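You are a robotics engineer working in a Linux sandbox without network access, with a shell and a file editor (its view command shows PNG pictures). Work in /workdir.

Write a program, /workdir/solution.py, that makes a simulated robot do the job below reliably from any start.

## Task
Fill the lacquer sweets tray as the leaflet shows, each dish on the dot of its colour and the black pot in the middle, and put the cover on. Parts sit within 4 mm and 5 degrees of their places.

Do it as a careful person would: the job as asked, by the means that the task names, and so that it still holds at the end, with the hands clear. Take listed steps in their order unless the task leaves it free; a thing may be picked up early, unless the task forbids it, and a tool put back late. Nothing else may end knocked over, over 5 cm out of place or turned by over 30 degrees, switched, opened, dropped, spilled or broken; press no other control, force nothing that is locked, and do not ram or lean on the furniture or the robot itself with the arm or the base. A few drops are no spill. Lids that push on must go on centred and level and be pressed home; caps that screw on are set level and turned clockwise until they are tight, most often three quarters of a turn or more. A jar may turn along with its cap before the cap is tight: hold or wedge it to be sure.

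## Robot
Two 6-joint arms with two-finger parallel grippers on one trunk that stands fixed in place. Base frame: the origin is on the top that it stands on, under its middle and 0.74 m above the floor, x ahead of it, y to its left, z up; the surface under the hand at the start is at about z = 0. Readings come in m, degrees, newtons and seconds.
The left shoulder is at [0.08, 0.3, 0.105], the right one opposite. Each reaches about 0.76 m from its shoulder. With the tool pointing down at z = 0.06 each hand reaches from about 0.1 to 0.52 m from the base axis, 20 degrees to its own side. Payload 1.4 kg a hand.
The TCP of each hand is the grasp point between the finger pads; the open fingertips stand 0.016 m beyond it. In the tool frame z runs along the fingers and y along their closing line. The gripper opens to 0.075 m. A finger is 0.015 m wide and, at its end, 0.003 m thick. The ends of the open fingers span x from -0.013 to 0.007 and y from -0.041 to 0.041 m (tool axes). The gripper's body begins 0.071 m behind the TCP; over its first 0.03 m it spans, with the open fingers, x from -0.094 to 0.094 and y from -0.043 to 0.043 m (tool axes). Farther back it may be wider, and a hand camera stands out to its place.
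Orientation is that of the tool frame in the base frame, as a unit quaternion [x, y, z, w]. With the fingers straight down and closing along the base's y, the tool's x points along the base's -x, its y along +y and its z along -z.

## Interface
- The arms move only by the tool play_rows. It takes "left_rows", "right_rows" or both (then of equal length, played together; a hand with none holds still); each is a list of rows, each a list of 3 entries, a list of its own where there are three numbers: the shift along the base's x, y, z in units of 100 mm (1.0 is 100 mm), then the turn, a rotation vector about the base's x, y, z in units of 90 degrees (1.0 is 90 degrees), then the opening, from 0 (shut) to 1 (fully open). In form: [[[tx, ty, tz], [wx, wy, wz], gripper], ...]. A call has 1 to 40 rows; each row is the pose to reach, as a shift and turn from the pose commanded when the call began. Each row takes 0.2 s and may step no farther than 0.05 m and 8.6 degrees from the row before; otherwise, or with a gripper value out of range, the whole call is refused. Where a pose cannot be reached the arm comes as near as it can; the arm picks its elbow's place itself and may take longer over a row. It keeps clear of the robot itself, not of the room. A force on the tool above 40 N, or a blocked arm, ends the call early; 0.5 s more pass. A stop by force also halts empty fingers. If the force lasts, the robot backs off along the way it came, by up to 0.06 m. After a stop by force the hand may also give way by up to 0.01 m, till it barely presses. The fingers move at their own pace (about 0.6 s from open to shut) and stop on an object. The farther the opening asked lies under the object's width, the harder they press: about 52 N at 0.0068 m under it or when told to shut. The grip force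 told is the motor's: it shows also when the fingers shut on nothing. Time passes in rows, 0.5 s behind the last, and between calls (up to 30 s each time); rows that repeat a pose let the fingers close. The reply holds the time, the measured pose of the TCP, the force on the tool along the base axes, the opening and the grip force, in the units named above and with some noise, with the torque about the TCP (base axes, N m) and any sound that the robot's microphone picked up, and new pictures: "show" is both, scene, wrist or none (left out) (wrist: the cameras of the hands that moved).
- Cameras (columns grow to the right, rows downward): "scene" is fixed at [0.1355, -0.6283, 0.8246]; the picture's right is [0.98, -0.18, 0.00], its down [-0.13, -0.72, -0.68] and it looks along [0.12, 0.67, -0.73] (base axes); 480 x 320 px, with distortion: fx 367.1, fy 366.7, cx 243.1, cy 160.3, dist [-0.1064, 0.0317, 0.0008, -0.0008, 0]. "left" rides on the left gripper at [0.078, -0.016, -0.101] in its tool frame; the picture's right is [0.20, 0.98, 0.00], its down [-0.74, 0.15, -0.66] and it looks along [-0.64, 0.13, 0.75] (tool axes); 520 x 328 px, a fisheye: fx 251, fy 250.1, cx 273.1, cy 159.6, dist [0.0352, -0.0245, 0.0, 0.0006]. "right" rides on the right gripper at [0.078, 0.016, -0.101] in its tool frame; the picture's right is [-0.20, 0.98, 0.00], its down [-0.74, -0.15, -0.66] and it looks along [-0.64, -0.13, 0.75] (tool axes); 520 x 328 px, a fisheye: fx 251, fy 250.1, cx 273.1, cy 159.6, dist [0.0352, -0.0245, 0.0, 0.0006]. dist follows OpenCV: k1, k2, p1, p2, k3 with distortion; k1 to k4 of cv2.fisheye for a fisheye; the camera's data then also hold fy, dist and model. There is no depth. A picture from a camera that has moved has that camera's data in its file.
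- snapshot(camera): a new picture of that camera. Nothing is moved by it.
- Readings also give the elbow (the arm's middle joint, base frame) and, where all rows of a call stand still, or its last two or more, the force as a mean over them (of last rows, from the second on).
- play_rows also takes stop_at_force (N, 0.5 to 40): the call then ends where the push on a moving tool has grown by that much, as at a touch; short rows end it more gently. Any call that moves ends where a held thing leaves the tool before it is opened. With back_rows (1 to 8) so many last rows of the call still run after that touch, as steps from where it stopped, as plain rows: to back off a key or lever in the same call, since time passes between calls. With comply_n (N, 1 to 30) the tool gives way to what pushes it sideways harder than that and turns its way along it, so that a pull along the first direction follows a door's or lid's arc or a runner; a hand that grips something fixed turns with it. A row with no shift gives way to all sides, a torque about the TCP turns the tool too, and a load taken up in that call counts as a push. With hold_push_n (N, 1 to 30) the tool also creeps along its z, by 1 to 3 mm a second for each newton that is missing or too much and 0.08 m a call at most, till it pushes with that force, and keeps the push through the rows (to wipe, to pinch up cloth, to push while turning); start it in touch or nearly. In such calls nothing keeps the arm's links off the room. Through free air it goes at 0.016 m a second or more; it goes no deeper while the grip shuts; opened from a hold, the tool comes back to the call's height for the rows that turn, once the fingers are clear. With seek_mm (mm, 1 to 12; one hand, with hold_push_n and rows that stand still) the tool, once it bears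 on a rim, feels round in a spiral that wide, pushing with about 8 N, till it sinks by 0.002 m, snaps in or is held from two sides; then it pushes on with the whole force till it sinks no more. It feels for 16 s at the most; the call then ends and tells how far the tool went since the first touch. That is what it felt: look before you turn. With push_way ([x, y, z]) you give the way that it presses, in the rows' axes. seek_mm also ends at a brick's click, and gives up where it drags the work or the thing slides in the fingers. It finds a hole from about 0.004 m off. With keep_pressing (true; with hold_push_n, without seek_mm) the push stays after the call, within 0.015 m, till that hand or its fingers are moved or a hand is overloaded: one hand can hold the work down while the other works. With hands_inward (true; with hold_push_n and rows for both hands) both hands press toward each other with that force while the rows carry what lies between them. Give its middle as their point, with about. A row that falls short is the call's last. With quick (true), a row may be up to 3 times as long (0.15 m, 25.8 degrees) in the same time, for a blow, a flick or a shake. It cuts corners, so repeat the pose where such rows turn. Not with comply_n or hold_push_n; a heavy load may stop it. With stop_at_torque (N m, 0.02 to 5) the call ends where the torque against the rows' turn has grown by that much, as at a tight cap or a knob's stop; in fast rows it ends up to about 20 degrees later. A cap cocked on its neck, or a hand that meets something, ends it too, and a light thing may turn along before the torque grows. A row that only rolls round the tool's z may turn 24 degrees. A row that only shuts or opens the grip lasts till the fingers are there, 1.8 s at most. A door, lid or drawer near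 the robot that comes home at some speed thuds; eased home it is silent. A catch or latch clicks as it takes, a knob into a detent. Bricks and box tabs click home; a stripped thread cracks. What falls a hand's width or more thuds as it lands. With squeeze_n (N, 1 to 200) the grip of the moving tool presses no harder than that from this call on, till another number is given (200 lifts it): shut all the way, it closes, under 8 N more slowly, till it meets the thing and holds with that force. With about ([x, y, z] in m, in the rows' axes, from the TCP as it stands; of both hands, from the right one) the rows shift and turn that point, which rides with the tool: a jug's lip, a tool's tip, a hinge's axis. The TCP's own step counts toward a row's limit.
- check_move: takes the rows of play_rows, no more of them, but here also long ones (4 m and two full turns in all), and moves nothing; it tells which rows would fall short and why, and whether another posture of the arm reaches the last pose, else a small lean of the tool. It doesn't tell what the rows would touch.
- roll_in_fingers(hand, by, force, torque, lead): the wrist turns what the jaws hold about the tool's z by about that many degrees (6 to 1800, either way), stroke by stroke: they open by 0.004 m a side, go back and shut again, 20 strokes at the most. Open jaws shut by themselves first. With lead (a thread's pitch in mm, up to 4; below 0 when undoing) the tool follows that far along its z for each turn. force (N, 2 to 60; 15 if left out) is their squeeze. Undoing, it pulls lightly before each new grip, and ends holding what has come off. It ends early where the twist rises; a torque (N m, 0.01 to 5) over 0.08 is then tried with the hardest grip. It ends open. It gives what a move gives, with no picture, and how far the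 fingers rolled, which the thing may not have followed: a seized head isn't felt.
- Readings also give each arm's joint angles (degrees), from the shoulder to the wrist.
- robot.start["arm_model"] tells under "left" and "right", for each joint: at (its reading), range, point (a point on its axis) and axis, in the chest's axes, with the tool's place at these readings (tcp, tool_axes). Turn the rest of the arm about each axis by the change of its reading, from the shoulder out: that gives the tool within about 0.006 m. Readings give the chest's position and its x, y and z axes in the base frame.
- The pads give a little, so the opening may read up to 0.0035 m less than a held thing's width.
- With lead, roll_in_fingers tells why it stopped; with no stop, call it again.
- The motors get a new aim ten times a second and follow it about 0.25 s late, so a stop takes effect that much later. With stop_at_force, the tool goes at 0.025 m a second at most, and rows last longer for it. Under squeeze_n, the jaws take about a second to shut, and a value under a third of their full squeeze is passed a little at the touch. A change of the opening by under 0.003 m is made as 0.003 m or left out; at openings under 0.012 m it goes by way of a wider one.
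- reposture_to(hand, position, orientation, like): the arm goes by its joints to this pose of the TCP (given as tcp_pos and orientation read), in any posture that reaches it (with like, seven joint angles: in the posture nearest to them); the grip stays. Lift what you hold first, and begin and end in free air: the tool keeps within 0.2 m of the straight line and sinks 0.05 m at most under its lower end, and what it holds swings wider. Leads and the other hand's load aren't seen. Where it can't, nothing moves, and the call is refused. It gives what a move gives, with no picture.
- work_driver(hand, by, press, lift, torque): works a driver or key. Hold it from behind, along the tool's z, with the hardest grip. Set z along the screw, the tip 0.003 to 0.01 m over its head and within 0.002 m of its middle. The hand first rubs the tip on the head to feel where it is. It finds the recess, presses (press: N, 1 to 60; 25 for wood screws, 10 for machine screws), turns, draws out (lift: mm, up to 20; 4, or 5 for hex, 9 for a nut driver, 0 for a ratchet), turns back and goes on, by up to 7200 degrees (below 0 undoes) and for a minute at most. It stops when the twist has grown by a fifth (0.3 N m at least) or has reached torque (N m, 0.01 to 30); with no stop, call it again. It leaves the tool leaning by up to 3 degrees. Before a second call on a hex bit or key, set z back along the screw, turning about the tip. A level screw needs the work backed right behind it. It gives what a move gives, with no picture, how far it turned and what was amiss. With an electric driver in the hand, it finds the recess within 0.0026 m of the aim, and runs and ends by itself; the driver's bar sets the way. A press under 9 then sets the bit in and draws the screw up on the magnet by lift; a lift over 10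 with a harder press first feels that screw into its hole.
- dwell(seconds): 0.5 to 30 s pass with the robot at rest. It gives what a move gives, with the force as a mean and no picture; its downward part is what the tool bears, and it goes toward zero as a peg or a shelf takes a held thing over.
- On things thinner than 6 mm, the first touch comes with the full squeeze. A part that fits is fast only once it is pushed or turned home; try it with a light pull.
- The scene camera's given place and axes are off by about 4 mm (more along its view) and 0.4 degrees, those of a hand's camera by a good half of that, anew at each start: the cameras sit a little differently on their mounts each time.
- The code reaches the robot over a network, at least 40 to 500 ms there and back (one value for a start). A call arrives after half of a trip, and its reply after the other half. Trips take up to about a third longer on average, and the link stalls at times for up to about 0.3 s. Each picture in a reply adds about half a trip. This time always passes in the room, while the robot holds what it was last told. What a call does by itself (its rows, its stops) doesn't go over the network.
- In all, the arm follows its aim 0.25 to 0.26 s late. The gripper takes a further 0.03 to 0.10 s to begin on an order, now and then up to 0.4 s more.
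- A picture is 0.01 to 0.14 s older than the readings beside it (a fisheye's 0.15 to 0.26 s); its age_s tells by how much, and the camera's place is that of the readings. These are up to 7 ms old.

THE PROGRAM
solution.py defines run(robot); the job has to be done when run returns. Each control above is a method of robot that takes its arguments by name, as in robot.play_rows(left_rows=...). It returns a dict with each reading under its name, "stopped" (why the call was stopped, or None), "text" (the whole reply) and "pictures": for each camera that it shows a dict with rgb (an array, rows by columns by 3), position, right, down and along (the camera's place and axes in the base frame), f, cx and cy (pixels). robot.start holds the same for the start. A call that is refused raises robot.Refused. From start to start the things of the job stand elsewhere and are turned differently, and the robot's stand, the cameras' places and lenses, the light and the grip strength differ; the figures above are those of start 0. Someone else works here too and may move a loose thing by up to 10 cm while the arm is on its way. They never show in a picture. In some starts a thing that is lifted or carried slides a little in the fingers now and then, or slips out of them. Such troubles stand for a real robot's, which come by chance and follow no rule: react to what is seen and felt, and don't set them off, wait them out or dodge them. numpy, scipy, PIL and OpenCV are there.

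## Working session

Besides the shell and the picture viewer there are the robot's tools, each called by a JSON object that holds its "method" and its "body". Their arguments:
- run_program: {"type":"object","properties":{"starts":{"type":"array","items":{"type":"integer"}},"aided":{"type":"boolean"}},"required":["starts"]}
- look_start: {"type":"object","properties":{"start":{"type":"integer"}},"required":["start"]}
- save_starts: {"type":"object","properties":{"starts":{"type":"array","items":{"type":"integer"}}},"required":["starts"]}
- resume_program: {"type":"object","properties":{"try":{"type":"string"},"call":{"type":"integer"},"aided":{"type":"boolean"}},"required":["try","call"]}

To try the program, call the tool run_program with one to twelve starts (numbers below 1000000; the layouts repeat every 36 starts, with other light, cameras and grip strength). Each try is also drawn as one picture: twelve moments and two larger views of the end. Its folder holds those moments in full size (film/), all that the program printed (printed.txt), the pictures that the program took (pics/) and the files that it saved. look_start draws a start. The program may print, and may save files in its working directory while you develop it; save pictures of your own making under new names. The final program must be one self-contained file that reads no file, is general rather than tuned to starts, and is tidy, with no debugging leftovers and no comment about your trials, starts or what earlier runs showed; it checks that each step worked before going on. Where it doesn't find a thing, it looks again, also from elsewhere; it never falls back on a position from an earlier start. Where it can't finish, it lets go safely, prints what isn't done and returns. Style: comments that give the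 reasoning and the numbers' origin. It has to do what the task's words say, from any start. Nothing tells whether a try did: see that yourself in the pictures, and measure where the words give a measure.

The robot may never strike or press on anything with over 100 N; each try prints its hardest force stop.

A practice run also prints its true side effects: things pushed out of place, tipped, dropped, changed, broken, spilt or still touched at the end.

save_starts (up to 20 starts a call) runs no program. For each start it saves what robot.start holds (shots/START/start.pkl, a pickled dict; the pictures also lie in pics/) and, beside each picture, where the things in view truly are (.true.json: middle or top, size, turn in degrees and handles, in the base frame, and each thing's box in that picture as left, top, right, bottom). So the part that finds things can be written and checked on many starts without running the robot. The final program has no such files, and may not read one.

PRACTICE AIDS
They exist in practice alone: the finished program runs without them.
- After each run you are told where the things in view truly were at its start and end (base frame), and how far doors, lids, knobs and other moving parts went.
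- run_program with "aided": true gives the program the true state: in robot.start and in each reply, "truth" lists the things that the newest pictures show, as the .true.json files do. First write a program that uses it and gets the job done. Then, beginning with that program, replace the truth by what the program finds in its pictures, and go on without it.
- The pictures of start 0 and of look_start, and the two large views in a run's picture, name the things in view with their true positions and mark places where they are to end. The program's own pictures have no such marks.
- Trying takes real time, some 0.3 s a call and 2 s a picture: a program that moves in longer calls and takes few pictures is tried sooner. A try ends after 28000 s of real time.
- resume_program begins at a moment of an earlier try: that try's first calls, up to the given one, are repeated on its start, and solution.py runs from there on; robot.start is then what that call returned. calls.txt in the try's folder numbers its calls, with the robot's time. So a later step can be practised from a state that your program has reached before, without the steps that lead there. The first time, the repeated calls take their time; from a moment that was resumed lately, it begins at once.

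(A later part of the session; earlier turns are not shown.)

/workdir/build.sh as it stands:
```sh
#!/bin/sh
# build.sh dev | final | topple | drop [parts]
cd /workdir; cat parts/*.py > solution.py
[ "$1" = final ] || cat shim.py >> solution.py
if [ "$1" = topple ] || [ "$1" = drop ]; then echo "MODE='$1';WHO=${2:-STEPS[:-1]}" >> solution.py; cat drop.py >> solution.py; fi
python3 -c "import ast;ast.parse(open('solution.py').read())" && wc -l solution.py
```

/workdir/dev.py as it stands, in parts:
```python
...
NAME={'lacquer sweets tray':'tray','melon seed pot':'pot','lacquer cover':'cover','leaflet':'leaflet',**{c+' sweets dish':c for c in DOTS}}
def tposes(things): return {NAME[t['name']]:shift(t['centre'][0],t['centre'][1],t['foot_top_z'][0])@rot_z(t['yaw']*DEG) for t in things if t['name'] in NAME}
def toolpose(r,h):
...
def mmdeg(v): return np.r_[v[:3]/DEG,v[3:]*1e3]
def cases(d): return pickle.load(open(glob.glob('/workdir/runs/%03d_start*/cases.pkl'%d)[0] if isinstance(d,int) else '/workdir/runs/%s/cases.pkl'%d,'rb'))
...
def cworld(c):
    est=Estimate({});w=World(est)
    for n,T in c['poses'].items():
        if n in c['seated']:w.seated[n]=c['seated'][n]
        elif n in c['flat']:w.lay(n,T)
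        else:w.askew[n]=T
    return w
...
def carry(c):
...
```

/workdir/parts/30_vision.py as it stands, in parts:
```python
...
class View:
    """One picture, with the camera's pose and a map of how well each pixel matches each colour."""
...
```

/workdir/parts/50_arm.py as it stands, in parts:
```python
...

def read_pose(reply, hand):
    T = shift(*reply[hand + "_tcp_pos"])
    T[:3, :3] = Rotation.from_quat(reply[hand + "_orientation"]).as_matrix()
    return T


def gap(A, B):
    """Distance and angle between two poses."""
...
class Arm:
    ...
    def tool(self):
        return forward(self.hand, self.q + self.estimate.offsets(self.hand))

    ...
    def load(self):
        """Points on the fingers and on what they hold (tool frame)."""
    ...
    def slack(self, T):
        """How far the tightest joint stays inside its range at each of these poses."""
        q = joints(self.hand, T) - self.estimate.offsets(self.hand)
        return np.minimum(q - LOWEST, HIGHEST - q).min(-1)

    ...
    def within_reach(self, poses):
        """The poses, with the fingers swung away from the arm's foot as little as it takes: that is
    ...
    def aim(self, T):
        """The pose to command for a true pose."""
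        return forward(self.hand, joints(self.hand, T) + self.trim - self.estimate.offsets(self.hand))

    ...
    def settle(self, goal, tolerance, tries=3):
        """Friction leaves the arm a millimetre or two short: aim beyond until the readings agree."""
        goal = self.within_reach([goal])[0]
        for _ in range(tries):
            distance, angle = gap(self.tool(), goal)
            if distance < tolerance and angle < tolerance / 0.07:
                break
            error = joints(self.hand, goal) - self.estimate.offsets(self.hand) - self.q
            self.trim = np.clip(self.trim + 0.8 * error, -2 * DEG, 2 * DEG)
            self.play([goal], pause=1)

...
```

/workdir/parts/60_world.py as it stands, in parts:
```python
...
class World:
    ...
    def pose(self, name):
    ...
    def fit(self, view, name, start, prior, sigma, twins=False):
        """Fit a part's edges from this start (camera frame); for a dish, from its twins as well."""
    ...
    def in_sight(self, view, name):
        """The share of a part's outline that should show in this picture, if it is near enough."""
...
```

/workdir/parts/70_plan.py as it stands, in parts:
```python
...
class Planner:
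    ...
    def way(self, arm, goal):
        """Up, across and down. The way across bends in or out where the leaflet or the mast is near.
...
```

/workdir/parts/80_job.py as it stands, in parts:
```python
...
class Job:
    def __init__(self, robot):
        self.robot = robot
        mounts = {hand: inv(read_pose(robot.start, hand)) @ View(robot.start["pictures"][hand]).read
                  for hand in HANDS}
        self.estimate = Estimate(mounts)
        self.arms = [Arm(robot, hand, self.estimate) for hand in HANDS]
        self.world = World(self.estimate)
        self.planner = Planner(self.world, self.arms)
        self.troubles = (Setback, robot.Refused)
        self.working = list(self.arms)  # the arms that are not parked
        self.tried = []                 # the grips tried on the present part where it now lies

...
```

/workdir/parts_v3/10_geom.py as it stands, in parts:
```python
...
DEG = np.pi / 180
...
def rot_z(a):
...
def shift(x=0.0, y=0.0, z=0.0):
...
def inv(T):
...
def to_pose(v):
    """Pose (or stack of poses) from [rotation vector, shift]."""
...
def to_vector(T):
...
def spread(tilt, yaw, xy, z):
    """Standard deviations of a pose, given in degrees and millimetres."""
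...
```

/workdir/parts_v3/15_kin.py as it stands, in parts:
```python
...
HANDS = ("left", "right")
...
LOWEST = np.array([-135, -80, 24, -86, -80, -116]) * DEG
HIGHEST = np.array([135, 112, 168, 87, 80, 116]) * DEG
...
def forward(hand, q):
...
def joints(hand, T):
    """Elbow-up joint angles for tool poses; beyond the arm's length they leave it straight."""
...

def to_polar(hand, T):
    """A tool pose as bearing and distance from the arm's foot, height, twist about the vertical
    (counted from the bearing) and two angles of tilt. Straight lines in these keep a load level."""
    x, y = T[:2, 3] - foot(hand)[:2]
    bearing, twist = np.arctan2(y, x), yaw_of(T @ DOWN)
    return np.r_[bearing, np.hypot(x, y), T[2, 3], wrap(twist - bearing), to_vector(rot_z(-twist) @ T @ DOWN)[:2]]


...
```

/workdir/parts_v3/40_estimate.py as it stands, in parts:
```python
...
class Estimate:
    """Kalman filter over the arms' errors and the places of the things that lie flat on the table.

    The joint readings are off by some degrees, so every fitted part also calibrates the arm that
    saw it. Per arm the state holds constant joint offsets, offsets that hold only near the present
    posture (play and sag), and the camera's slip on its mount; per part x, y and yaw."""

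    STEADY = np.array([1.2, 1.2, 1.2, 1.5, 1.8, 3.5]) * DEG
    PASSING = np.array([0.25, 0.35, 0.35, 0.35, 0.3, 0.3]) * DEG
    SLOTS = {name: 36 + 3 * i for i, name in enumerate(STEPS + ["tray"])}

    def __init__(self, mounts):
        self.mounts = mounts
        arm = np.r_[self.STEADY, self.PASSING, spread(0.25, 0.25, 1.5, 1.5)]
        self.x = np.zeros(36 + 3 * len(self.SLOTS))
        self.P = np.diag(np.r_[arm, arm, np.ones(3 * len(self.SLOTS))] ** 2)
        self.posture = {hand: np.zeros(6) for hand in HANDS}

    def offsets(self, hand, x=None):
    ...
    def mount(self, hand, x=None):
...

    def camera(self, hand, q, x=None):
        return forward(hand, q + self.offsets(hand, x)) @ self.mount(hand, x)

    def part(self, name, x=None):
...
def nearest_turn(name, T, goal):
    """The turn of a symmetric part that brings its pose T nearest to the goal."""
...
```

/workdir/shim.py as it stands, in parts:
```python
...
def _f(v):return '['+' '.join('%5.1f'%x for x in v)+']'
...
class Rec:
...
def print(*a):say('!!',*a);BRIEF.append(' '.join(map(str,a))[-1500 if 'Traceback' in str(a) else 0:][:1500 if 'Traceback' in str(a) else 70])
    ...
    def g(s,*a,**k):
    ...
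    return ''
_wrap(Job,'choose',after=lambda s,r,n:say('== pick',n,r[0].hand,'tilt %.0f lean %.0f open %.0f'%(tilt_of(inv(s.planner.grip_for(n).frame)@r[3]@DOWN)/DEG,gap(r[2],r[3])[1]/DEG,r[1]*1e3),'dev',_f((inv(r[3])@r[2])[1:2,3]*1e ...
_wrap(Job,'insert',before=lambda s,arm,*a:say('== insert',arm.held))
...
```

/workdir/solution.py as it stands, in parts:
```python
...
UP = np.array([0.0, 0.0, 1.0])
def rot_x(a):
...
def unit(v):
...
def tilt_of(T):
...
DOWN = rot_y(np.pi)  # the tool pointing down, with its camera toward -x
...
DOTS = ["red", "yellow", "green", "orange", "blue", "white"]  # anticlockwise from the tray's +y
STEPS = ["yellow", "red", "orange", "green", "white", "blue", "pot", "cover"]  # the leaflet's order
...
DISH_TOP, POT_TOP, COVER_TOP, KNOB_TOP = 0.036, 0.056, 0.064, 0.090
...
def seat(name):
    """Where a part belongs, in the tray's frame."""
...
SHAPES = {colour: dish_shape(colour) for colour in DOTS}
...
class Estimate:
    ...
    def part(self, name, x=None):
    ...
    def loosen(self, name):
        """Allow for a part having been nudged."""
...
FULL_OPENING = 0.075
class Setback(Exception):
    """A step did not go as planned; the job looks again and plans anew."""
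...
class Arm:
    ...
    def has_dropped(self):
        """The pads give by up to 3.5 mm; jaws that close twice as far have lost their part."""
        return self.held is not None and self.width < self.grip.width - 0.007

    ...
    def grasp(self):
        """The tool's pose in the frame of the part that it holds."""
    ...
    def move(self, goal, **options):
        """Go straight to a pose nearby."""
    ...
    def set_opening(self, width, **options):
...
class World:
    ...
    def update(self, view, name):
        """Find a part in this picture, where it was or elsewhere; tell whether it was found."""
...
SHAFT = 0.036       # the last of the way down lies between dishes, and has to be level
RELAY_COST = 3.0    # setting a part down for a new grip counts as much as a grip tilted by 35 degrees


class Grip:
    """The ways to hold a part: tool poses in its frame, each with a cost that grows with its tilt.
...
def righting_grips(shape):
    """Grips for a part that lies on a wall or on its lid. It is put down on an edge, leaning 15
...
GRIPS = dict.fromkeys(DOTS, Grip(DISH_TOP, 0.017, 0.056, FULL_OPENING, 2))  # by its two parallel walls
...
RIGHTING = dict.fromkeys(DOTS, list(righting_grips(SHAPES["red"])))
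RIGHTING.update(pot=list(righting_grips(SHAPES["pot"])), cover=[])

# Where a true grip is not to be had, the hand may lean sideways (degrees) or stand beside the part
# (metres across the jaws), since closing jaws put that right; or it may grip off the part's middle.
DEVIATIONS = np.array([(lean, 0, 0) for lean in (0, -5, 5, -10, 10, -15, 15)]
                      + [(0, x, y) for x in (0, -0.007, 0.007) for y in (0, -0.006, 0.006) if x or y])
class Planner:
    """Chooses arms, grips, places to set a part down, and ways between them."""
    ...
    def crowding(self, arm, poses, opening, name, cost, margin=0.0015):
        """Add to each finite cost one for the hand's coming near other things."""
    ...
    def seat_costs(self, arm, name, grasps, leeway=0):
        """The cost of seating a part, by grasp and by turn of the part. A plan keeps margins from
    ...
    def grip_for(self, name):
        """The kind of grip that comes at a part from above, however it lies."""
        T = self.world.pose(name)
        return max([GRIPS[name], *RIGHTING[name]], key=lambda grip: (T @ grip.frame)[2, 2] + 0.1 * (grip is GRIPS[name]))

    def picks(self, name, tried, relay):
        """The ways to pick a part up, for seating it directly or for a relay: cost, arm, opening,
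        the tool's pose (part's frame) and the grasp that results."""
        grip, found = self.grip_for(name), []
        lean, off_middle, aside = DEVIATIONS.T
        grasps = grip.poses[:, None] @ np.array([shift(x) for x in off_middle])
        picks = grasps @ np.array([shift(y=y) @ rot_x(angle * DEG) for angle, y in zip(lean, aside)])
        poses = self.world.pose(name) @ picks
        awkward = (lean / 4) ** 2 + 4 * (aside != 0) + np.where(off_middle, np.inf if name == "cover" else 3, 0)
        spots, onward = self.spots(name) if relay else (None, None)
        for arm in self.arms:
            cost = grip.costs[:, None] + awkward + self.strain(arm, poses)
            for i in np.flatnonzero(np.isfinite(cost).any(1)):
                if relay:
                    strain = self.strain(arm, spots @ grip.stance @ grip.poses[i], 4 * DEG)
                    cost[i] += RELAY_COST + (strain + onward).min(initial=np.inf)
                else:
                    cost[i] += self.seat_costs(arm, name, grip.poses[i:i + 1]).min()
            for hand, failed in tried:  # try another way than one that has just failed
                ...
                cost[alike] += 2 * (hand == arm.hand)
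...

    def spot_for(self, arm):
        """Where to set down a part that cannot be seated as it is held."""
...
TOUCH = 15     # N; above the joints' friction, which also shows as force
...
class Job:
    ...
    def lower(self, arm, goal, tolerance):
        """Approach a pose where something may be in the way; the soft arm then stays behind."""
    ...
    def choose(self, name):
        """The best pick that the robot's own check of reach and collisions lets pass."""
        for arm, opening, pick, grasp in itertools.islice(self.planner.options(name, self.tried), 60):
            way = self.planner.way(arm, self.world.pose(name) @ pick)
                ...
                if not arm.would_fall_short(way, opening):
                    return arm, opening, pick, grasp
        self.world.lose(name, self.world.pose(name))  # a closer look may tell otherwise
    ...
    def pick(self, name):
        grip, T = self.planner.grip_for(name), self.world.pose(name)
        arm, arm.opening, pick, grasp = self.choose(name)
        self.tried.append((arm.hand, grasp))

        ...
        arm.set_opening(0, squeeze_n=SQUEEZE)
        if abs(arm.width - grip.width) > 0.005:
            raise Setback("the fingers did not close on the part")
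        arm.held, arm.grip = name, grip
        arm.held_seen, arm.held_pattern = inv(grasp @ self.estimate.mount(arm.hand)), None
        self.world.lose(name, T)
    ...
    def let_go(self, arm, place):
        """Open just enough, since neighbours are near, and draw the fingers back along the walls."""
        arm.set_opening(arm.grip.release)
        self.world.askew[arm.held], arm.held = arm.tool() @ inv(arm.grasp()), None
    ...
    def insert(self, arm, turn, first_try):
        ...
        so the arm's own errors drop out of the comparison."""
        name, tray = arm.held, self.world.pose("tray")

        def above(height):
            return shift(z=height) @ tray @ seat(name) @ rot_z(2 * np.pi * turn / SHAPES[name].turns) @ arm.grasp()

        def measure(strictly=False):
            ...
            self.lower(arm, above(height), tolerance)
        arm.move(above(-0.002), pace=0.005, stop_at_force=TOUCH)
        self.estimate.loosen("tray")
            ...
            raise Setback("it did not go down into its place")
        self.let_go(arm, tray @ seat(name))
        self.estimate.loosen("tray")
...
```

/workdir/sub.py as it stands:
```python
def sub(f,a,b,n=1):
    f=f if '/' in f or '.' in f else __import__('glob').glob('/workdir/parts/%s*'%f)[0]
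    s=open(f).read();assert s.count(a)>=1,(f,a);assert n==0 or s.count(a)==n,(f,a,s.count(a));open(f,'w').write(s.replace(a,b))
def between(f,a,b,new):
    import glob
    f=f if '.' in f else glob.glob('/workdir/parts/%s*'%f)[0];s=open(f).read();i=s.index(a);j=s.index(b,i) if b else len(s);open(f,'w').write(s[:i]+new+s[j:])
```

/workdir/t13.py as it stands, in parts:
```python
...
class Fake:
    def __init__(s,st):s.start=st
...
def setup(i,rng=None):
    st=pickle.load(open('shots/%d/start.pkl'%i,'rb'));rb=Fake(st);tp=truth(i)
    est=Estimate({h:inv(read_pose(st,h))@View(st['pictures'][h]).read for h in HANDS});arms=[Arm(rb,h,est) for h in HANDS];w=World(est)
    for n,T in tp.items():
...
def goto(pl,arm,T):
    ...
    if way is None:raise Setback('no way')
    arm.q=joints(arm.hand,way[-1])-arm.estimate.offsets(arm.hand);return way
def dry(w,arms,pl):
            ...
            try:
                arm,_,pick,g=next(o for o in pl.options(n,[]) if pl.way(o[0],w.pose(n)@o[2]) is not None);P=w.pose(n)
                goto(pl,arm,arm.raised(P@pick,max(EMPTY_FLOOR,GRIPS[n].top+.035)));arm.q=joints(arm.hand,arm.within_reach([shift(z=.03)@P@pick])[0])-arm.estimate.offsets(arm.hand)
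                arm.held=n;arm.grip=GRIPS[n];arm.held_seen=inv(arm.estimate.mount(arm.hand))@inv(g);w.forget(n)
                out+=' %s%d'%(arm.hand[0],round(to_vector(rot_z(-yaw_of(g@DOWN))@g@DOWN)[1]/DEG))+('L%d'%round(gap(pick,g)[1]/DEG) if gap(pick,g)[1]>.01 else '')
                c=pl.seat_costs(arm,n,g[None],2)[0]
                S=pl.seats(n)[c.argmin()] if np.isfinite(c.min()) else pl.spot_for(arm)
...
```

```bash
cd /workdir && cat > t55.py <<'E'
# true camera poses from fitted parts + truth; compare with the readings
exec(open('dev.py').read())
for d in sys.argv[1:]:
    C=cases(d);out=[]
    for i,c in C.items():
        v=carry(c);w=cworld(c);tp=tposes([{**t,'name':next(k for k in NAME if NAME[k]==n)} for n,t in c['truth'].items()]);best=None
        for n in c['flat']:
            if n not in tp or w.in_sight(v,n)<.4:continue
            if n=='tray' and c['held']=='cover':continue
            T=inv(v.pose)@w.pose(n);f=w.fit(v,n,T,T,spread(3,6,15,10))
            if f.support>.55 and f.amount>80 and gap(w.pose(n)@nearest_turn(n,w.pose(n),tp[n]),tp[n])[0]<.045:
                sc=f.amount/np.linalg.norm(f.pose[:3,3])*(2 if n=='tray' else 1)
                if best is None or sc>best[0]:best=(sc,n,f)
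        if best is None:continue
        _,n,f=best;P=tp[n]@nearest_turn(n,tp[n],w.pose(n));true=P@inv(f.pose)@inv(c['mount']);read=View(c['pic']).read@inv(c['mount']);h=c['hand']
        out.append((h,i,n,read,true,v.pose@inv(c['mount'])))
    pickle.dump(out,open('runs/%s/armerr.pkl'%d,'wb'))
    last=None
    for h,i,n,read,true,est in sorted(out,key=lambda o:(o[0],joints(o[0],o[3])[2])):
        q=joints(h,read)/DEG
        if last is not None and abs(q-last).max()<12:continue
        last=q;B=rot_z(q[0]*DEG);e=inv(B)@true@inv(read)@B
        print(h[0],'%3d %-6s'%(i,n),q.round().astype(int),'dq',(joints(h,true)/DEG-q).round(1),'rot',to_vector(e)[:3]/DEG,'dp',(true-read)[:3,3]*1e3)
E
python3 t55.py 019_start9 | sed 's/\([0-9]\.[0-9]\)[0-9]/\1/g; s/  */ /g' | cut -c1-170
```

```text
l 268 cover [-21 51 37 58 14 18] dq [ -0.8 -9.6 17.0 -12.2 -1.2 -1.5] rot [ 0.1 -4.4 1.1] dp [-7.7 -2.6 8.6]
l 167 white [ 0 55 38 85 6 -91] dq [ 0.3 -9.0 15.7 -11.3 0.0 0.4] rot [ 0.0 -4.7 -0.1] dp [-3.6 2.3 4.3]
l 260 cover [-24 36 51 86 1 1] dq [-0.8 -6.9 13.3 -8.1 -0.9 -1.3] rot [ 0.6 -1.7 0.5] dp [-13.0 1.3 -10.5]
l 228 blue [-73 40 51 86 0 88] dq [-2.7 -3.4 4.4 -5.9 -1.6 -3.0] rot [ 1.1 -4.9 0.5] dp [-13.4 -12.9 7.6]
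l 42 tray [-77 34 61 86 1 -12] dq [-4.0 4.1 -8.6 1.9 -1.3 -5.3] rot [ 1.2 -2.4 1.2] dp [-21.9 -26.8 5.9]
l 112 orange [ 22 32 63 86 5 92] dq [ 0.4 -4.2 5.4 -5.5 -1.3 0.5] rot [ 1.2 -4.3 -0.1] dp [-0.2 6.6 5.6]
l 122 white [-29 33 67 83 5 54] dq [-1.2 -3.8 2.6 -2.3 0.4 -1.9] rot [-0.4 -3.4 0.7] dp [-6.1 -7.9 12.7]
l 52 cover [-39 31 70 85 1 -15] dq [-1.8 -5.1 6.6 -6.5 -1.3 -2.6] rot [ 1.3 -5.0 0.7] dp [-5.1 -7.3 -0.5]
l 44 yellow [-77 36 72 76 1 -12] dq [-2.3 -1.4 1.1 -3.6 -0.7 -2.6] rot [ 0.6 -3.8 0.2] dp [-12.4 -13.8 0.8]
l 114 orange [ 22 35 73 77 6 92] dq [ 0.3 -4.3 5.8 -6.2 -1.5 0.2] rot [ 1.5 -4.6 0.0] dp [-0.2 7.0 3.5]
l 67 tray [-39 31 74 81 2 -15] dq [-1.7 -4.1 5.3 -6.1 -1.3 -2.2] rot [ 1.3 -4.9 0.4] dp [-2.0 -8.4 -1.1]
l 148 cover [-40 27 74 83 1 102] dq [-2.1 -4.1 5.2 -5.5 -0.4 -2.9] rot [ 0.4 -4.4 0.8] dp [-7.3 -9.8 3.7]
l 54 tray [-39 31 75 80 1 -15] dq [-2.2 -3.8 4.9 -5.8 -1.8 -2.5] rot [ 1.8 -4.7 0.2] dp [-3.1 -9.7 -1.2]
l 162 tray [-40 28 78 78 1 102] dq [-1.7 -2.9 3.4 -4.3 -0.3 -1.8] rot [ 0.3 -3.7 0.0] dp [ -3.8 -10.5 3.8]
l 250 tray [-21 28 78 81 1 1] dq [-1.5 -4.4 5.4 -5.9 -1.5 -1.8] rot [ 1.5 -4.9 0.2] dp [-0.3 -5.7 -0.8]
l 119 green [ 22 36 79 70 6 92] dq [ 1.8 -2.3 2.0 -3.9 -0.0 1.7] rot [ 0.0 -4.3 0.1] dp [ 3.8 15.7 6.6]
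l 58 tray [-39 31 81 74 1 -15] dq [-1.9 -4.0 5.1 -6.0 -1.4 -2.2] rot [ 1.4 -4.9 0.1] dp [-3.0 -9.2 -1.0]
l 37 tray [-70 18 85 82 1 -4] dq [-3.6 -2.3 2.6 -5.3 -1.7 -4.0] rot [ 1.7 -5.0 0.3] dp [-12.2 -15.2 -3.0]
l 98 pot [-43 15 92 78 0 40] dq [-4.4 -5.4 5.9 -6.7 -1.1 -6.9] rot [ 1.0 -6.2 2.4] dp [-16.2 -16.4 -1.4]
l 39 tray [-69 19 97 68 1 -4] dq [-3.4 -1.9 2.4 -5.4 -1.8 -3.8] rot [ 1.7 -4.9 0.3] dp [-10.9 -15.7 -3.9]
l 291 tray [-42 9 100 65 -36 -74] dq [-2.8 -3.4 3.2 -2.8 -2.1 -3.3] rot [ 1.6 -5.0 0.0] dp [-5.8 -9.4 6.0]
l 103 tray [-43 17 101 68 0 40] dq [-2.1 -3.8 4.1 -5.4 -0.7 -2.2] rot [ 0.6 -5.1 0.0] dp [-3.8 -9.9 -0.4]
l 283 tray [-42 11 105 59 -36 -74] dq [-2.6 -3.2 3.0 -2.7 -1.9 -3.4] rot [ 1.4 -4.9 0.3] dp [-5.1 -9.1 5.7]
l 175 tray [-38 4 106 76 -4 104] dq [-2.3 -3.4 2.6 -3.4 -0.6 -2.6] rot [ 0.7 -4.4 0.2] dp [-3.7 -8.1 4.2]
l 139 green [ 4 -2 107 79 1 91] dq [-0.8 -3.7 2.5 -3.2 -1.3 -1.5] rot [ 1.3 -4.4 0.5] dp [ 1.1 0.4 4.6]
l 189 tray [-38 4 109 72 -5 104] dq [-1.8 -3.9 3.0 -3.7 0.1 -2.0] rot [-0.1 -4.7 0.2] dp [-3.8 -8.0 4.2]
l 70 red [ 58 -4 110 79 1 33] dq [ 2.2 -1.7 0.7 -3.4 -1.6 2.0] rot [ 1.6 -4.3 0.1] dp [-6.3 15.9 0.6]
l 177 tray [-38 4 111 70 -4 104] dq [-1.9 -3.8 3.1 -3.9 0.1 -1.8] rot [-0.1 -4.7 -0.0] dp [-3.7 -8.6 3.3]
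l 89 red [ 57 -13 116 81 1 -62] dq [ 2.4 -2.7 0.8 -2.9 -2.3 1.3] rot [ 2.3 -4.8 0.9] dp [-7.9 14.8 1.5]
l 186 tray [-38 7 118 60 -5 104] dq [-1.9 -3.9 3.2 -3.9 0.0 -2.1] rot [ 0.0 -4.7 0.1] dp [-3.7 -8.4 4.3]
l 141 green [ 4 0 119 65 1 91] dq [-0.6 -4.7 3.5 -4.0 -1.5 -1.7] rot [ 1.5 -5.1 1.0] dp [ 0.6 1.9 4.5]
l 72 red [ 58 -3 122 65 1 34] dq [ 2.9 -1.5 0.7 -3.1 -0.9 2.7] rot [ 0.8 -3.8 0.1] dp [-7.3 16.0 -0.1]
l 85 red [ 35 -16 128 73 0 95] dq [ 2.8 -3.3 1.4 -2.5 -1.1 1.8] rot [ 1.1 -4.4 0.8] dp [-3.3 12.3 3.9]
l 91 red [ 58 -11 129 66 1 -61] dq [ 4.4 -2.1 0.9 -2.9 -0.4 3.9] rot [ 0.3 -4.1 0.4] dp [-9.2 16.2 0.5]
r 295 cover [ 20 25 71 67 13 26] dq [ 0.6 -5.5 7.7 -7.1 -0.2 4.9] rot [ 1.8 -6.0 -3.8] dp [-2.4 7.6 4.1]
r 193 blue [ 10 -3 108 80 0 -15] dq [ 0.1 -3.7 2.4 -3.0 -0.2 5.2] rot [-0.0 -4.3 -5.1] dp [-0.7 4.5 0.5]
r 223 blue [ 43 -4 117 62 3 18] dq [ 1.9 -2.8 2.0 -2.7 -0.4 7.2] rot [ 1.2 -3.8 -5.2] dp [-6.5 12.7 1.4]
r 195 blue [ 10 -2 122 66 0 -15] dq [ 0.1 -3.7 2.7 -2.9 0.1 5.5] rot [-0.4 -3.9 -5.4] dp [-1.3 3.8 -0.7]
```

```bash
cd /workdir && python3 t55.py 019_start16 > /tmp/o16.txt; cat > t56.py <<'E'
exec(open('dev.py').read())
from scipy.optimize import least_squares
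for d in sys.argv[1:]:
    O=pickle.load(open('runs/%s/armerr.pkl'%d,'rb'))
    for h in HANDS:
        D=[o for o in O if o[0]==h]
        if len(D)<12:continue
        Q=[joints(h,o[3]) for o in D]
        def res(x):return np.array([mmdeg(to_vector(inv(shift(*x[6:9])@forward(h,q+x[:6])@to_pose(x[9:15]))@o[4]))/[1,1,1,2.5,2.5,2.5] for q,o in zip(Q,D)])
        s=least_squares(lambda x:np.r_[res(x).ravel(),x[9:12]/(.25*DEG),x[12:15]/.0015],np.zeros(15),loss='soft_l1');r=res(s.x)*[1,1,1,2.5,2.5,2.5]
        print(d,h,'dq',s.x[:6]/DEG,'shift',s.x[6:9]*1e3,'rms',np.sqrt((r**2).mean(0)))
        for k in np.argsort([q[2] for q in Q])[:7]:print('   ',D[k][1],D[k][2],(Q[k]/DEG).round().astype(int),r[k])
E
python3 t56.py 019_start9 019_start16 | sed 's/\([0-9]\.[0-9]\)[0-9]/\1/g; s/  */ /g'; sed 's/\([0-9]\.[0-9]\)[0-9]/\1/g; s/  */ /g' /tmp/o16.txt | grep '^l' | awk 'NR<7 || NR%3==0' | cut -c1-170
```

```text
019_start9 left dq [-0.3 -0.3 -0.9 -3.0 -0.9 -0.7] shift [-17.9 1.5 -3.2] rms [ 0.4 0.8 0.4 3.2 3.1 2.9]
 268 cover [-21 51 37 58 14 18] [ 0.0 -0.1 -0.3 4.4 -0.2 0.7]
 167 white [ 0 55 38 85 6 -91] [ 0.5 1.0 0.5 -1.0 1.5 -0.1]
 165 white [ 0 47 39 84 7 -90] [ 0.4 0.7 0.4 -0.7 0.4 -1.2]
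 260 cover [-24 36 51 86 1 1] [ 0.2 2.8 -0.0 14.1 1.8 11.5]
 265 tray [-24 36 51 86 1 1] [-0.5 2.0 0.4 5.0 -1.0 8.7]
 228 blue [-73 40 51 86 0 88] [-0.3 0.4 -0.0 0.6 -0.3 -1.5]
 230 blue [-72 47 54 84 1 88] [ 0.3 0.8 -0.1 0.7 0.0 -0.8]
019_start16 left dq [-0.7 1.1 -1.3 4.5 -3.5 2.7] shift [13.6 -6.6 -4.1] rms [ 0.7 0.7 0.6 1.8 2.3 3.4]
 315 tray [-53 56 34 80 -12 85] [-0.6 0.1 0.4 -1.6 -0.8 2.2]
 328 tray [-53 54 35 81 -12 85] [-1.0 -0.1 0.5 -1.7 -0.6 1.2]
 305 tray [-53 51 37 81 -12 85] [-0.2 0.3 0.3 -1.5 0.5 1.7]
 300 tray [-54 51 37 81 -12 85] [-0.3 0.2 0.3 -0.5 -0.3 2.1]
 55 tray [-70 47 37 82 4 -32] [-1.2 -0.8 -0.2 -1.3 -2.1 4.9]
 310 tray [-53 51 37 81 -12 85] [-0.0 0.4 0.3 -1.6 0.3 2.7]
 318 tray [-53 54 42 80 -12 85] [-0.1 0.0 0.7 -1.8 -1.4 1.7]
019_start16 right dq [ 0.3 0.4 -0.5 0.8 0.8 2.4] shift [ 1.7 -1.9 1.1] rms [ 0.7 0.6 0.4 1.4 1.9 2.5]
 123 tray [ 52 52 38 87 7 -107] [ 0.5 -0.2 -0.0 -0.0 -0.4 0.1]
 135 tray [ 51 50 40 85 6 -108] [ 0.4 -0.0 0.1 0.8 0.4 1.1]
 121 tray [ 53 49 40 86 9 -106] [ 0.1 0.4 -0.1 -2.2 -0.7 1.2]
 126 tray [ 51 50 48 80 7 -107] [-0.3 0.4 -0.4 -1.7 -1.2 2.9]
 132 red [ 51 50 53 75 6 -108] [-1.2 0.7 0.2 2.6 7.5 -8.7]
 369 tray [33 31 72 77 -2 54] [-0.4 -0.3 0.0 -0.6 -0.3 1.4]
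 413 cover [ 12 23 75 81 9 -95] [ 0.8 -0.5 -0.0 -0.4 0.7 0.2]
l 315 tray [-53 56 34 80 -12 85] dq [ -0.4 10.8 -20.0 12.9 -4.1 3.8] rot [ 4.6 4.6 -3.4] dp [ 5.3 5.3 -0.6]
l 55 tray [-70 47 37 82 4 -32] dq [ -0.2 12.7 -23.2 14.9 -4.6 3.1] rot [ 5.1 4.4 -2.3] dp [11.8 7.5 -7.8]
l 310 tray [-53 51 37 81 -12 85] dq [ -0.4 12.7 -23.3 15.0 -4.4 3.4] rot [ 4.8 5.2 -3.0] dp [ 6.4 4.2 -0.8]
l 57 yellow [-71 52 43 81 3 -33] dq [ 0.7 10.1 -18.7 14.0 -3.4 3.7] rot [ 3.5 5.2 -2.8] dp [14.7 12.9 -0.5]
l 71 cover [-34 48 43 82 4 -15] dq [ -0.5 5.7 -10.6 8.0 -3.5 2.4] rot [ 3.7 3.1 -2.5] dp [ 2.0 8.2 -0.0]
l 322 tray [-53 53 50 73 -12 85] dq [-0.4 5.7 -9.7 8.5 -4.0 4.0] rot [ 4.1 5.3 -4.1] dp [ 5.5 4.5 1.4]
l 82 tray [-34 48 53 78 4 -15] dq [ -0.5 6.2 -11.7 9.1 -3.6 2.8] rot [ 3.5 3.5 -3.3] dp [ 4.8 7.4 3.4]
l 250 tray [-52 37 63 76 3 27] dq [-0.5 4.3 -6.8 6.5 -4.6 3.5] rot [ 4.6 3.9 -3.8] dp [ 8.8 8.5 2.1]
l 139 white [ -1 29 65 84 -6 -110] dq [-2.0 4.8 -9.5 7.5 -3.4 1.7] rot [ 3.4 2.9 -3.6] dp [ 0.7 -4.8 6.4]
l 397 tray [-58 36 69 74 -32 81] dq [-0.5 4.9 -7.2 7.0 -4.2 3.5] rot [ 4.2 6.6 -3.4] dp [ 7.6 -2.5 6.6]
l 258 tray [-52 37 73 66 4 27] dq [-0.1 3.4 -5.4 6.0 -4.1 4.1] rot [ 4.2 3.9 -4.0] dp [ 9.8 10.6 2.2]
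l 403 tray [-58 37 77 64 -32 81] dq [-0.4 4.1 -5.8 6.3 -4.4 3.5] rot [ 4.3 6.4 -3.3] dp [ 7.7 -0.8 6.2]
l 141 white [ -1 29 81 70 -6 -110] dq [-1.9 2.9 -5.9 5.6 -3.4 1.6] rot [ 3.4 2.8 -3.5] dp [-0.5 -4.1 4.5]
l 206 red [-9 23 90 46 14 27] dq [-1.3 3.3 -6.1 7.4 -3.9 1.8] rot [ 4.3 4.2 -1.7] dp [-2.7 3.4 1.2]
l 238 tray [-69 6 99 71 4 -2] dq [ 0.7 1.6 -1.3 3.4 -4.2 4.7] rot [ 4.3 3.6 -3.8] dp [14.6 14.7 -0.5]
l 290 white [ 0 -2 111 74 17 -66] dq [-1.9 4.0 -4.8 4.5 -2.9 1.7] rot [ 2.8 3.2 -3.7] dp [-0.1 0.4 1.5]
```

```bash
cd /workdir && export OMP_NUM_THREADS=1; (for s in 0 6 14; do python3 cases.py runs/019_start$s; python3 t55.py 019_start$s >/dev/null; done) & (for s in 4 7 10; do python3 cases.py runs/019_start$s; python3 t55.py 019_start$s >/dev/null; done); wait; cat > t57.py <<'E'
exec(open('dev.py').read())
from scipy.optimize import least_squares
for d in sorted(glob.glob('runs/019*')):
    O=pickle.load(open(d+'/armerr.pkl','rb'));st=pickle.load(open(d+'/log.pkl','rb'))[0][2]
    for h in HANDS:
        D=[o for o in O if o[0]==h]
        if len(D)<9:continue
        Q=[joints(h,o[3]) for o in D];q0=joints(h,read_pose(st,h))
        def res(x):return np.array([mmdeg(to_vector(inv(shift(*x[6:9])@forward(h,q+x[:6])@to_pose(x[9:15]))@o[4]))/[1,1,1,2.5,2.5,2.5] for q,o in zip(Q,D)])
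        s=least_squares(lambda x:np.r_[res(x).ravel(),x[9:12]/(.25*DEG),x[12:15]/.0015],np.zeros(15),loss='soft_l1');r=res(s.x)*[1,1,1,2.5,2.5,2.5]
        print(d[9:],h[0],len(D),'dq',s.x[:6]/DEG,'shift',s.x[6:9]*1e3,'home err',((forward(h,q0+s.x[:6])-forward(h,q0))[:3,3]+s.x[6:9])*1e3,'mad',np.median(abs(r),0))
E
python3 t57.py | sed 's/\([0-9]\.[0-9]\)[0-9]/\1/g; s/  */ /g'
```

```text
runs/019_start4 78 252 254
runs/019_start0 102 460 462
runs/019_start7 83 267 269
runs/019_start6 89 302 304
runs/019_start10 73 222 224
runs/019_start14 100 341 343
start0 l 50 dq [ 0.2 0.2 -0.2 -0.6 1.3 -2.5] shift [-3.8 4.5 -0.5] home err [-0.2 -0.1 -1.3] mad [ 0.5 0.5 0.2 0.9 1.0 1.8]
start0 r 16 dq [ 0.3 0.8 -0.2 -1.3 -1.0 -1.0] shift [-2.8 -3.9 4.5] home err [ 3.8 0.3 -0.5] mad [ 0.1 0.5 0.4 1.2 0.2 0.5]
start10 l 34 dq [-0.5 0.2 0.7 1.8 -2.0 -0.6] shift [ 9.1 -3.9 -1.8] home err [-1.4 -1.2 -4.4] mad [ 0.4 0.5 0.3 0.7 1.9 2.5]
start14 l 31 dq [-0.5 0.2 0.4 -2.0 -0.8 -5.0] shift [-5.1 3.4 4.5] home err [ 1.8 -1.5 -0.1] mad [ 0.6 0.8 0.5 1.3 1.0 2.4]
start14 r 19 dq [ 0.7 0.4 -0.2 -2.0 3.1 -2.2] shift [-9.2 4.2 2.4] home err [ 0.4 -2.0 -0.4] mad [ 0.3 0.6 0.1 0.7 0.4 1.1]
start16 l 50 dq [-0.7 1.1 -1.3 4.5 -3.5 2.7] shift [13.6 -6.6 -4.1] home err [ 0.4 1.4 -1.1] mad [ 0.4 0.4 0.4 1.5 1.0 1.6]
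start16 r 21 dq [ 0.3 0.4 -0.5 0.8 0.8 2.4] shift [ 1.7 -1.9 1.1] home err [ 0.1 -0.2 1.1] mad [ 0.6 0.4 0.1 1.2 0.6 1.1]
start4 l 32 dq [ 0.0 0.8 -0.3 4.1 0.5 0.3] shift [15.9 1.0 -1.5] home err [ 0.1 -0.1 -1.5] mad [ 0.4 0.3 0.2 0.5 1.2 0.9]
start6 l 23 dq [-0.0 0.5 -0.3 -2.6 0.7 0.3] shift [-12.4 1.9 1.9] home err [ 0.4 -0.2 -1.5] mad [ 0.2 0.3 0.2 1.0 0.5 1.2]
start6 r 23 dq [ 0.1 0.5 -0.1 1.7 0.8 -0.6] shift [ 5.8 0.9 4.7] home err [-0.6 -1.3 3.3] mad [ 0.1 0.5 0.2 0.9 0.9 0.8]
start7 l 42 dq [-0.7 -0.2 -0.0 1.2 -2.4 2.7] shift [ 4.7 -4.8 -4.5] home err [-0.3 0.1 -1.8] mad [ 0.3 0.2 0.1 0.9 0.7 1.0]
start9 l 45 dq [-0.3 -0.3 -0.9 -3.0 -0.9 -0.7] shift [-17.9 1.5 -3.2] home err [-1.5 1.3 0.2] mad [ 0.2 0.5 0.2 1.1 1.0 0.7]
```

```bash
cd /workdir && cp -r parts parts_v4 && grep -n "offsets\|Estimate(" parts/*.py shim.py drop.py dev.py cases.py t13.py | cut -c1-150 && python3 - <<'E'
from sub import *
sub('40','''    STEADY = np.array([1.2, 1.2, 1.2, 1.5, 1.8, 3.5]) * DEG''','''    STEADY = np.array([0.6, 0.7, 0.7, 2.6, 2.0, 2.8]) * DEG''')
sub('40','''    def __init__(self, mounts):
        self.mounts = mounts
''','''    def __init__(self, start):
        poses = {hand: read_pose(start, hand) for hand in HANDS}
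        self.mounts = {hand: inv(poses[hand]) @ View(start["pictures"][hand]).read for hand in HANDS}
        self.homes = {hand: joints(hand, poses[hand]) for hand in HANDS}
''')
sub('40','''        self.posture = {hand: np.zeros(6) for hand in HANDS}
''','''        self.posture = dict(self.homes)
''')
sub('40','''    def camera(self, hand, q, x=None):
        return forward(hand, q + self.offsets(hand, x)) @ self.mount(hand, x)
''','''    def zero(self, hand, x=None):
        """The arms are zeroed at home: there the steady offsets turn the tool but do not move it."""
        i, x, home = 18 * HANDS.index(hand), self.x if x is None else x, self.homes[hand]
        return shift(*(forward(hand, home) - forward(hand, home + x[i:i + 6]))[:3, 3])

    def tool(self, hand, q, x=None):
        """The true pose that goes with these joint readings."""
        return self.zero(hand, x) @ forward(hand, q + self.offsets(hand, x))

    def readings(self, hand, T):
        """The joint readings that go with these true poses."""
        return joints(hand, inv(self.zero(hand)) @ T) - self.offsets(hand)

    def camera(self, hand, q, x=None):
        return self.tool(hand, q, x) @ self.mount(hand, x)
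''')
sub('50','''def read_pose(reply, hand):
    T = shift(*reply[hand + "_tcp_pos"])
    T[:3, :3] = Rotation.from_quat(reply[hand + "_orientation"]).as_matrix()
    return T


''','')
sub('15','''def to_polar(hand, T):''','''def read_pose(reply, hand):
    T = shift(*reply[hand + "_tcp_pos"])
    T[:3, :3] = Rotation.from_quat(reply[hand + "_orientation"]).as_matrix()
    return T


def to_polar(hand, T):''')
sub('50','''        return forward(self.hand, self.q + self.estimate.offsets(self.hand))''','''        return self.estimate.tool(self.hand, self.q)''')
sub('50','''        """How far the tightest joint stays inside its range at each of these poses."""
        q = joints(self.hand, T) - self.estimate.offsets(self.hand)
        return np.minimum(q - LOWEST, HIGHEST - q).min(-1)''','''        """How far the tightest joint stays inside its range at each of these poses, both as it
        is read and as it truly stands; with the arm stretched these differ by ten degrees or more."""
        q = np.array([self.estimate.readings(self.hand, T), joints(self.hand, T)])
        return np.minimum(q - LOWEST, HIGHEST - q).min(axis=(0, -1))''')
sub('50','''joints(self.hand, T) + self.trim - self.estimate.offsets(self.hand))''','''self.estimate.readings(self.hand, T) + self.trim)''')
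sub('50','''joints(self.hand, goal) - self.estimate.offsets(self.hand) - self.q''','''self.estimate.readings(self.hand, goal) - self.q''')
sub('80','''        mounts = {hand: inv(read_pose(robot.start, hand)) @ View(robot.start["pictures"][hand]).read
                  for hand in HANDS}
        self.estimate = Estimate(mounts)''','''        self.estimate = Estimate(robot.start)''')
sub('t13.py',"Estimate({h:inv(read_pose(st,h))@View(st['pictures'][h]).read for h in HANDS})","Estimate(st)")
sub('t13.py',"arm.q=joints(arm.hand,way[-1])-arm.estimate.offsets(arm.hand)","arm.q=arm.estimate.readings(arm.hand,way[-1])")
sub('t13.py',"arm.q=joints(arm.hand,arm.within_reach([shift(z=.03)@P@pick])[0])-arm.estimate.offsets(arm.hand)","arm.q=arm.estimate.readings(arm.hand,arm.within_reach([shift(z=.03)@P@pick])[0])")
sub('dev.py',"est=Estimate({})","est=Estimate(ST0)")
sub('dev.py',"def tposes","ST0=pickle.load(open('/workdir/shots/0/start.pkl','rb'))\ndef tposes")
E
```

```text
parts/30_vision.py:235:    offsets = np.arange(-reach - 2.5, reach + 2.6, 0.5)
parts/30_vision.py:236:    line = pixels[:, None] + offsets[:, None] * normal[:, None]
parts/30_vision.py:243:    where = offsets[5:-5] + 0.25 * (left - right) / np.minimum(left - 2 * mid + right, -1e-6) * peak
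parts/40_estimate.py:8:    saw it. Per arm the state holds constant joint offsets, offsets that hold only near the present
parts/40_estimate.py:22:    def offsets(self, hand, x=None):
parts/40_estimate.py:31:        return forward(hand, q + self.offsets(hand, x)) @ self.mount(hand, x)
parts/50_arm.py:51:    """One arm, addressed in true poses: the estimated joint offsets are taken out of every command."""
parts/50_arm.py:82:        return forward(self.hand, self.q + self.estimate.offsets(self.hand))
parts/50_arm.py:97:        q = joints(self.hand, T) - self.estimate.offsets(self.hand)
parts/50_arm.py:140:        return forward(self.hand, joints(self.hand, T) + self.trim - self.estimate.offsets(self.hand))
parts/50_arm.py:187:            error = joints(self.hand, goal) - self.estimate.offsets(self.hand) - self.q
parts/80_job.py:21:        self.estimate = Estimate(mounts)
dev.py:27:    est=Estimate({});w=World(est)
t13.py:13:    est=Estimate({h:inv(read_pose(st,h))@View(st['pictures'][h]).read for h in HANDS});arms=[Arm(rb,h,est) for h in HANDS];w=World(est)
t13.py:23:    arm.q=joints(arm.hand,way[-1])-arm.estimate.offsets(arm.hand);return way
t13.py:32:                goto(pl,arm,arm.raised(P@pick,max(EMPTY_FLOOR,GRIPS[n].top+.035)));arm.q=joints(arm.hand,arm.within_reach([shift(z=.03)@P@pi
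```

```bash
cd /workdir && python3 - <<'E'
from sub import *
sub('70','''RIGHTING.update(pot=list(righting_grips(SHAPES["pot"])), cover=[])
''','''RIGHTING.update(pot=list(righting_grips(SHAPES["pot"])), cover=[])
# A dish whose parallel walls cannot be reached is pinched across a corner: good enough for a relay.
CORNER_GRIPS = [Grip(DISH_TOP, 0.014, 0.054, FULL_OPENING, 2, frame=rot_z(angle * DEG) @ shift(0.020))
                for angle in (-90, 30, 150)]
''')
sub('70','''RELAY_COST = 3.0    # setting a part down for a new grip counts as much as a grip tilted by 35 degrees
''','''RELAY_COST = 3.0    # setting a part down for a new grip counts as much as a grip tilted by 35 degrees
CORNER_COST = 8.0   # a pinch across a corner rests on friction alone, so it comes after the other ways
''')
between('70','    def picks(self','    def spot_for','''    def picks(self, name, grip, tried, relay=None):
        """The ways to pick a part up, for seating it directly or for a relay by these spots: cost,
        arm, kind of grip, opening, the tool's pose (part's frame) and the grasp that results."""
        found, (lean, off_middle, aside) = [], DEVIATIONS.T
        grasps = grip.poses[:, None] @ np.array([shift(x) for x in off_middle])
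        picks = grasps @ np.array([shift(y=y) @ rot_x(angle * DEG) for angle, y in zip(lean, aside)])
        poses = self.world.pose(name) @ picks
        on_middle = name == "cover" or grip in CORNER_GRIPS
        awkward = (lean / 4) ** 2 + 4 * (aside != 0) + np.where(off_middle, np.inf if on_middle else 3, 0)
        for arm in self.arms:
            cost = grip.costs[:, None] + awkward + self.strain(arm, poses) + CORNER_COST * (grip in CORNER_GRIPS)
            for i in np.flatnonzero(np.isfinite(cost).any(1)):
                if relay is None:
                    cost[i] += self.seat_costs(arm, name, grip.poses[i:i + 1]).min()
                else:
                    spots, onward = relay
                    strain = self.strain(arm, spots @ grip.stance @ grip.poses[i], 4 * DEG)
                    cost[i] += RELAY_COST + (strain + onward).min(initial=np.inf)
            for hand, failed in tried:  # try another way than one that has just failed
                alike = np.linalg.norm(to_vector(inv(failed) @ grip.poses)[:, :3], axis=1) < 8 * DEG
                cost[alike] += 2 * (hand == arm.hand)
            # A narrower opening fits between things, but leaves less room for error.
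            for opening, risk in ((grip.opening, 0), (grip.release, np.where(aside, np.inf, 1 + (lean / 2) ** 2))):
                total = self.crowding(arm, poses, opening, name, cost + risk)
                found += [(total[i, k], arm, grip, opening, picks[i, k], grasps[i, k])
                          for i, k in np.argwhere(np.isfinite(total))]
        return found

    def options(self, name, tried):
        """The picks, best first. The dearer kinds take long to work out and are often not needed."""
        grip, queue = self.grip_for(name), []

        def cheaper_than(limit):
            queue.sort(key=lambda option: option[0])
            while queue and queue[0][0] < limit:
                yield queue.pop(0)[1:]

        if grip is GRIPS[name]:
            queue += self.picks(name, grip, tried)
        yield from cheaper_than(RELAY_COST)
        relay = self.spots(name)
        queue += self.picks(name, grip, tried, relay)
        yield from cheaper_than(RELAY_COST + CORNER_COST)
        if grip is GRIPS["red"]:
            for corner in CORNER_GRIPS:
                queue += self.picks(name, corner, tried, relay)
        yield from cheaper_than(np.inf)

''')
sub('80','''        for arm, opening, pick, grasp in itertools.islice''','''        for arm, grip, opening, pick, grasp in itertools.islice''')
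sub('80','''return arm, opening, pick, grasp''','''return arm, grip, opening, pick, grasp''')
sub('80','''        grip, T = self.planner.grip_for(name), self.world.pose(name)
        arm, arm.opening, pick, grasp = self.choose(name)
''','''        T = self.world.pose(name)
        arm, grip, arm.opening, pick, grasp = self.choose(name)
''')
sub('80','''        if abs(arm.width - grip.width) > 0.005:
            raise Setback("the fingers did not close on the part")
        arm.held, arm.grip = name, grip
''','''        if abs(arm.width - grip.width) > (0.012 if grip in CORNER_GRIPS else 0.005):
            raise Setback("the fingers did not close on the part")
        arm.held, arm.grip = name, grip
''')
sub('50','''        """The pads give by up to 3.5 mm; jaws that close twice as far have lost their part."""
        return self.held is not None and self.width < self.grip.width - 0.007''','''        """Jaws that have closed much farther than the pads can give have lost their part."""
        return self.held is not None and self.width < 0.7 * self.grip.width''')
sub('80','''        arm.set_opening(arm.grip.release)''','''        arm.set_opening(max(arm.grip.release, arm.width + 0.008))''')
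between('80','''        arm.move(above(-0.002), pace''','''        self.let_go(arm, tray''','''        for attempt in range(3):
            arm.move(above(-0.002), pace=0.005, stop_at_force=TOUCH)
            self.estimate.loosen("tray")
            measure()
            off = (arm.tool() - above(0))[:3, 3]
            if off[2] < 0.004:  # the ribs are 9 mm high
                break
            if attempt == 2:
                raise Setback("it did not go down into its place")
            aside = -0.0015 * unit(off * [1, 1, 0])  # it rests on something on the side to which it is off
            self.lower(arm, above(off[2] + 0.004), 0.0007)
''')
sub('80','''        name, tray = arm.held, self.world.pose("tray")

        def above(height):
            return shift(z=height) @ tray @ seat(name) @ rot_z(2 * np.pi * turn / SHAPES[name].turns) @ arm.grasp()
''','''        name, tray, aside = arm.held, self.world.pose("tray"), np.zeros(3)
        place = seat(name) @ rot_z(2 * np.pi * turn / SHAPES[name].turns)

        def above(height):
            return shift(*aside + height * UP) @ tray @ place @ arm.grasp()
''')
sub('shim.py',"tilt_of(inv(s.planner.grip_for(n).frame)@r[3]@DOWN)/DEG,gap(r[2],r[3])[1]/DEG,r[1]*1e3),'dev',_f((inv(r[3])@r[2])[1:2,3]*1e3)","tilt_of(inv(r[1].frame)@r[4]@DOWN)/DEG,gap(r[3],r[4])[1]/DEG,r[2]*1e3),'CORNER'*(r[1] in CORNER_GRIPS),'dev',_f((inv(r[4])@r[3])[1:2,3]*1e3)")
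sub('shim.py',"s.world.pose(n)@r[2])","s.world.pose(n)@r[3])")
sub('t13.py',"arm,_,pick,g=next(o for o in pl.options(n,[]) if pl.way(o[0],w.pose(n)@o[2]) is not None)","arm,grip,_,pick,g=next(o for o in pl.options(n,[]) if pl.way(o[0],w.pose(n)@o[3]) is not None)")
sub('t13.py',"arm.grip=GRIPS[n]","arm.grip=grip;out+='C'*(grip in CORNER_GRIPS)")
sub('t13.py',"c=pl.seat_costs(arm,n,g[None],2)[0]","c=pl.seat_costs(arm,n,g[None],2)[0]+(0 if grip is GRIPS[n] else np.inf)")
E
cat > corner.py <<'E'
# ======== practice harness: corner grips first
_op=Planner.options;CD={}
def _opts(s,n,tried):
    if n in DOTS and CD.setdefault(n,0)<1:
        CD[n]+=1;r=s.spots(n);g=CORNER_GRIPS[len(CD)%3]
        for o in sorted(s.picks(n,g,tried,r),key=lambda o:o[0]):yield o[1:]
    yield from _op(s,n,tried)
Planner.options=_opts
del STEPS[4:]
E
sed -i 's|^python3 -c|[ "$1" = corner ] \&\& cat corner.py >> solution.py\npython3 -c|' build.sh; ./build.sh corner; python3 t13.py 0 10 29
```

```text
1977 solution.py
 0  8s  | l5 l0 | l0 | l0 | l0 | l0 |C r5 l0 | l-20 | r-20
10  8s  | l-5 | l-15 l0 | l-10L10 | l0 | l0 | r5 | l-15 | r0 l5
29  5s  | r0 | r5 | r-5 | l0L5 | l0 r0 | r10 | l-20 | r10(30)
```

```bash
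cd /workdir && python3 - <<'E'
from sub import *
sub('80',"off = (arm.tool() - above(0))[:3, 3]","off = (arm.tool() @ inv(arm.grasp()) - tray @ place)[:3, 3]")
E
./build.sh corner
```

```text
1977 solution.py
```

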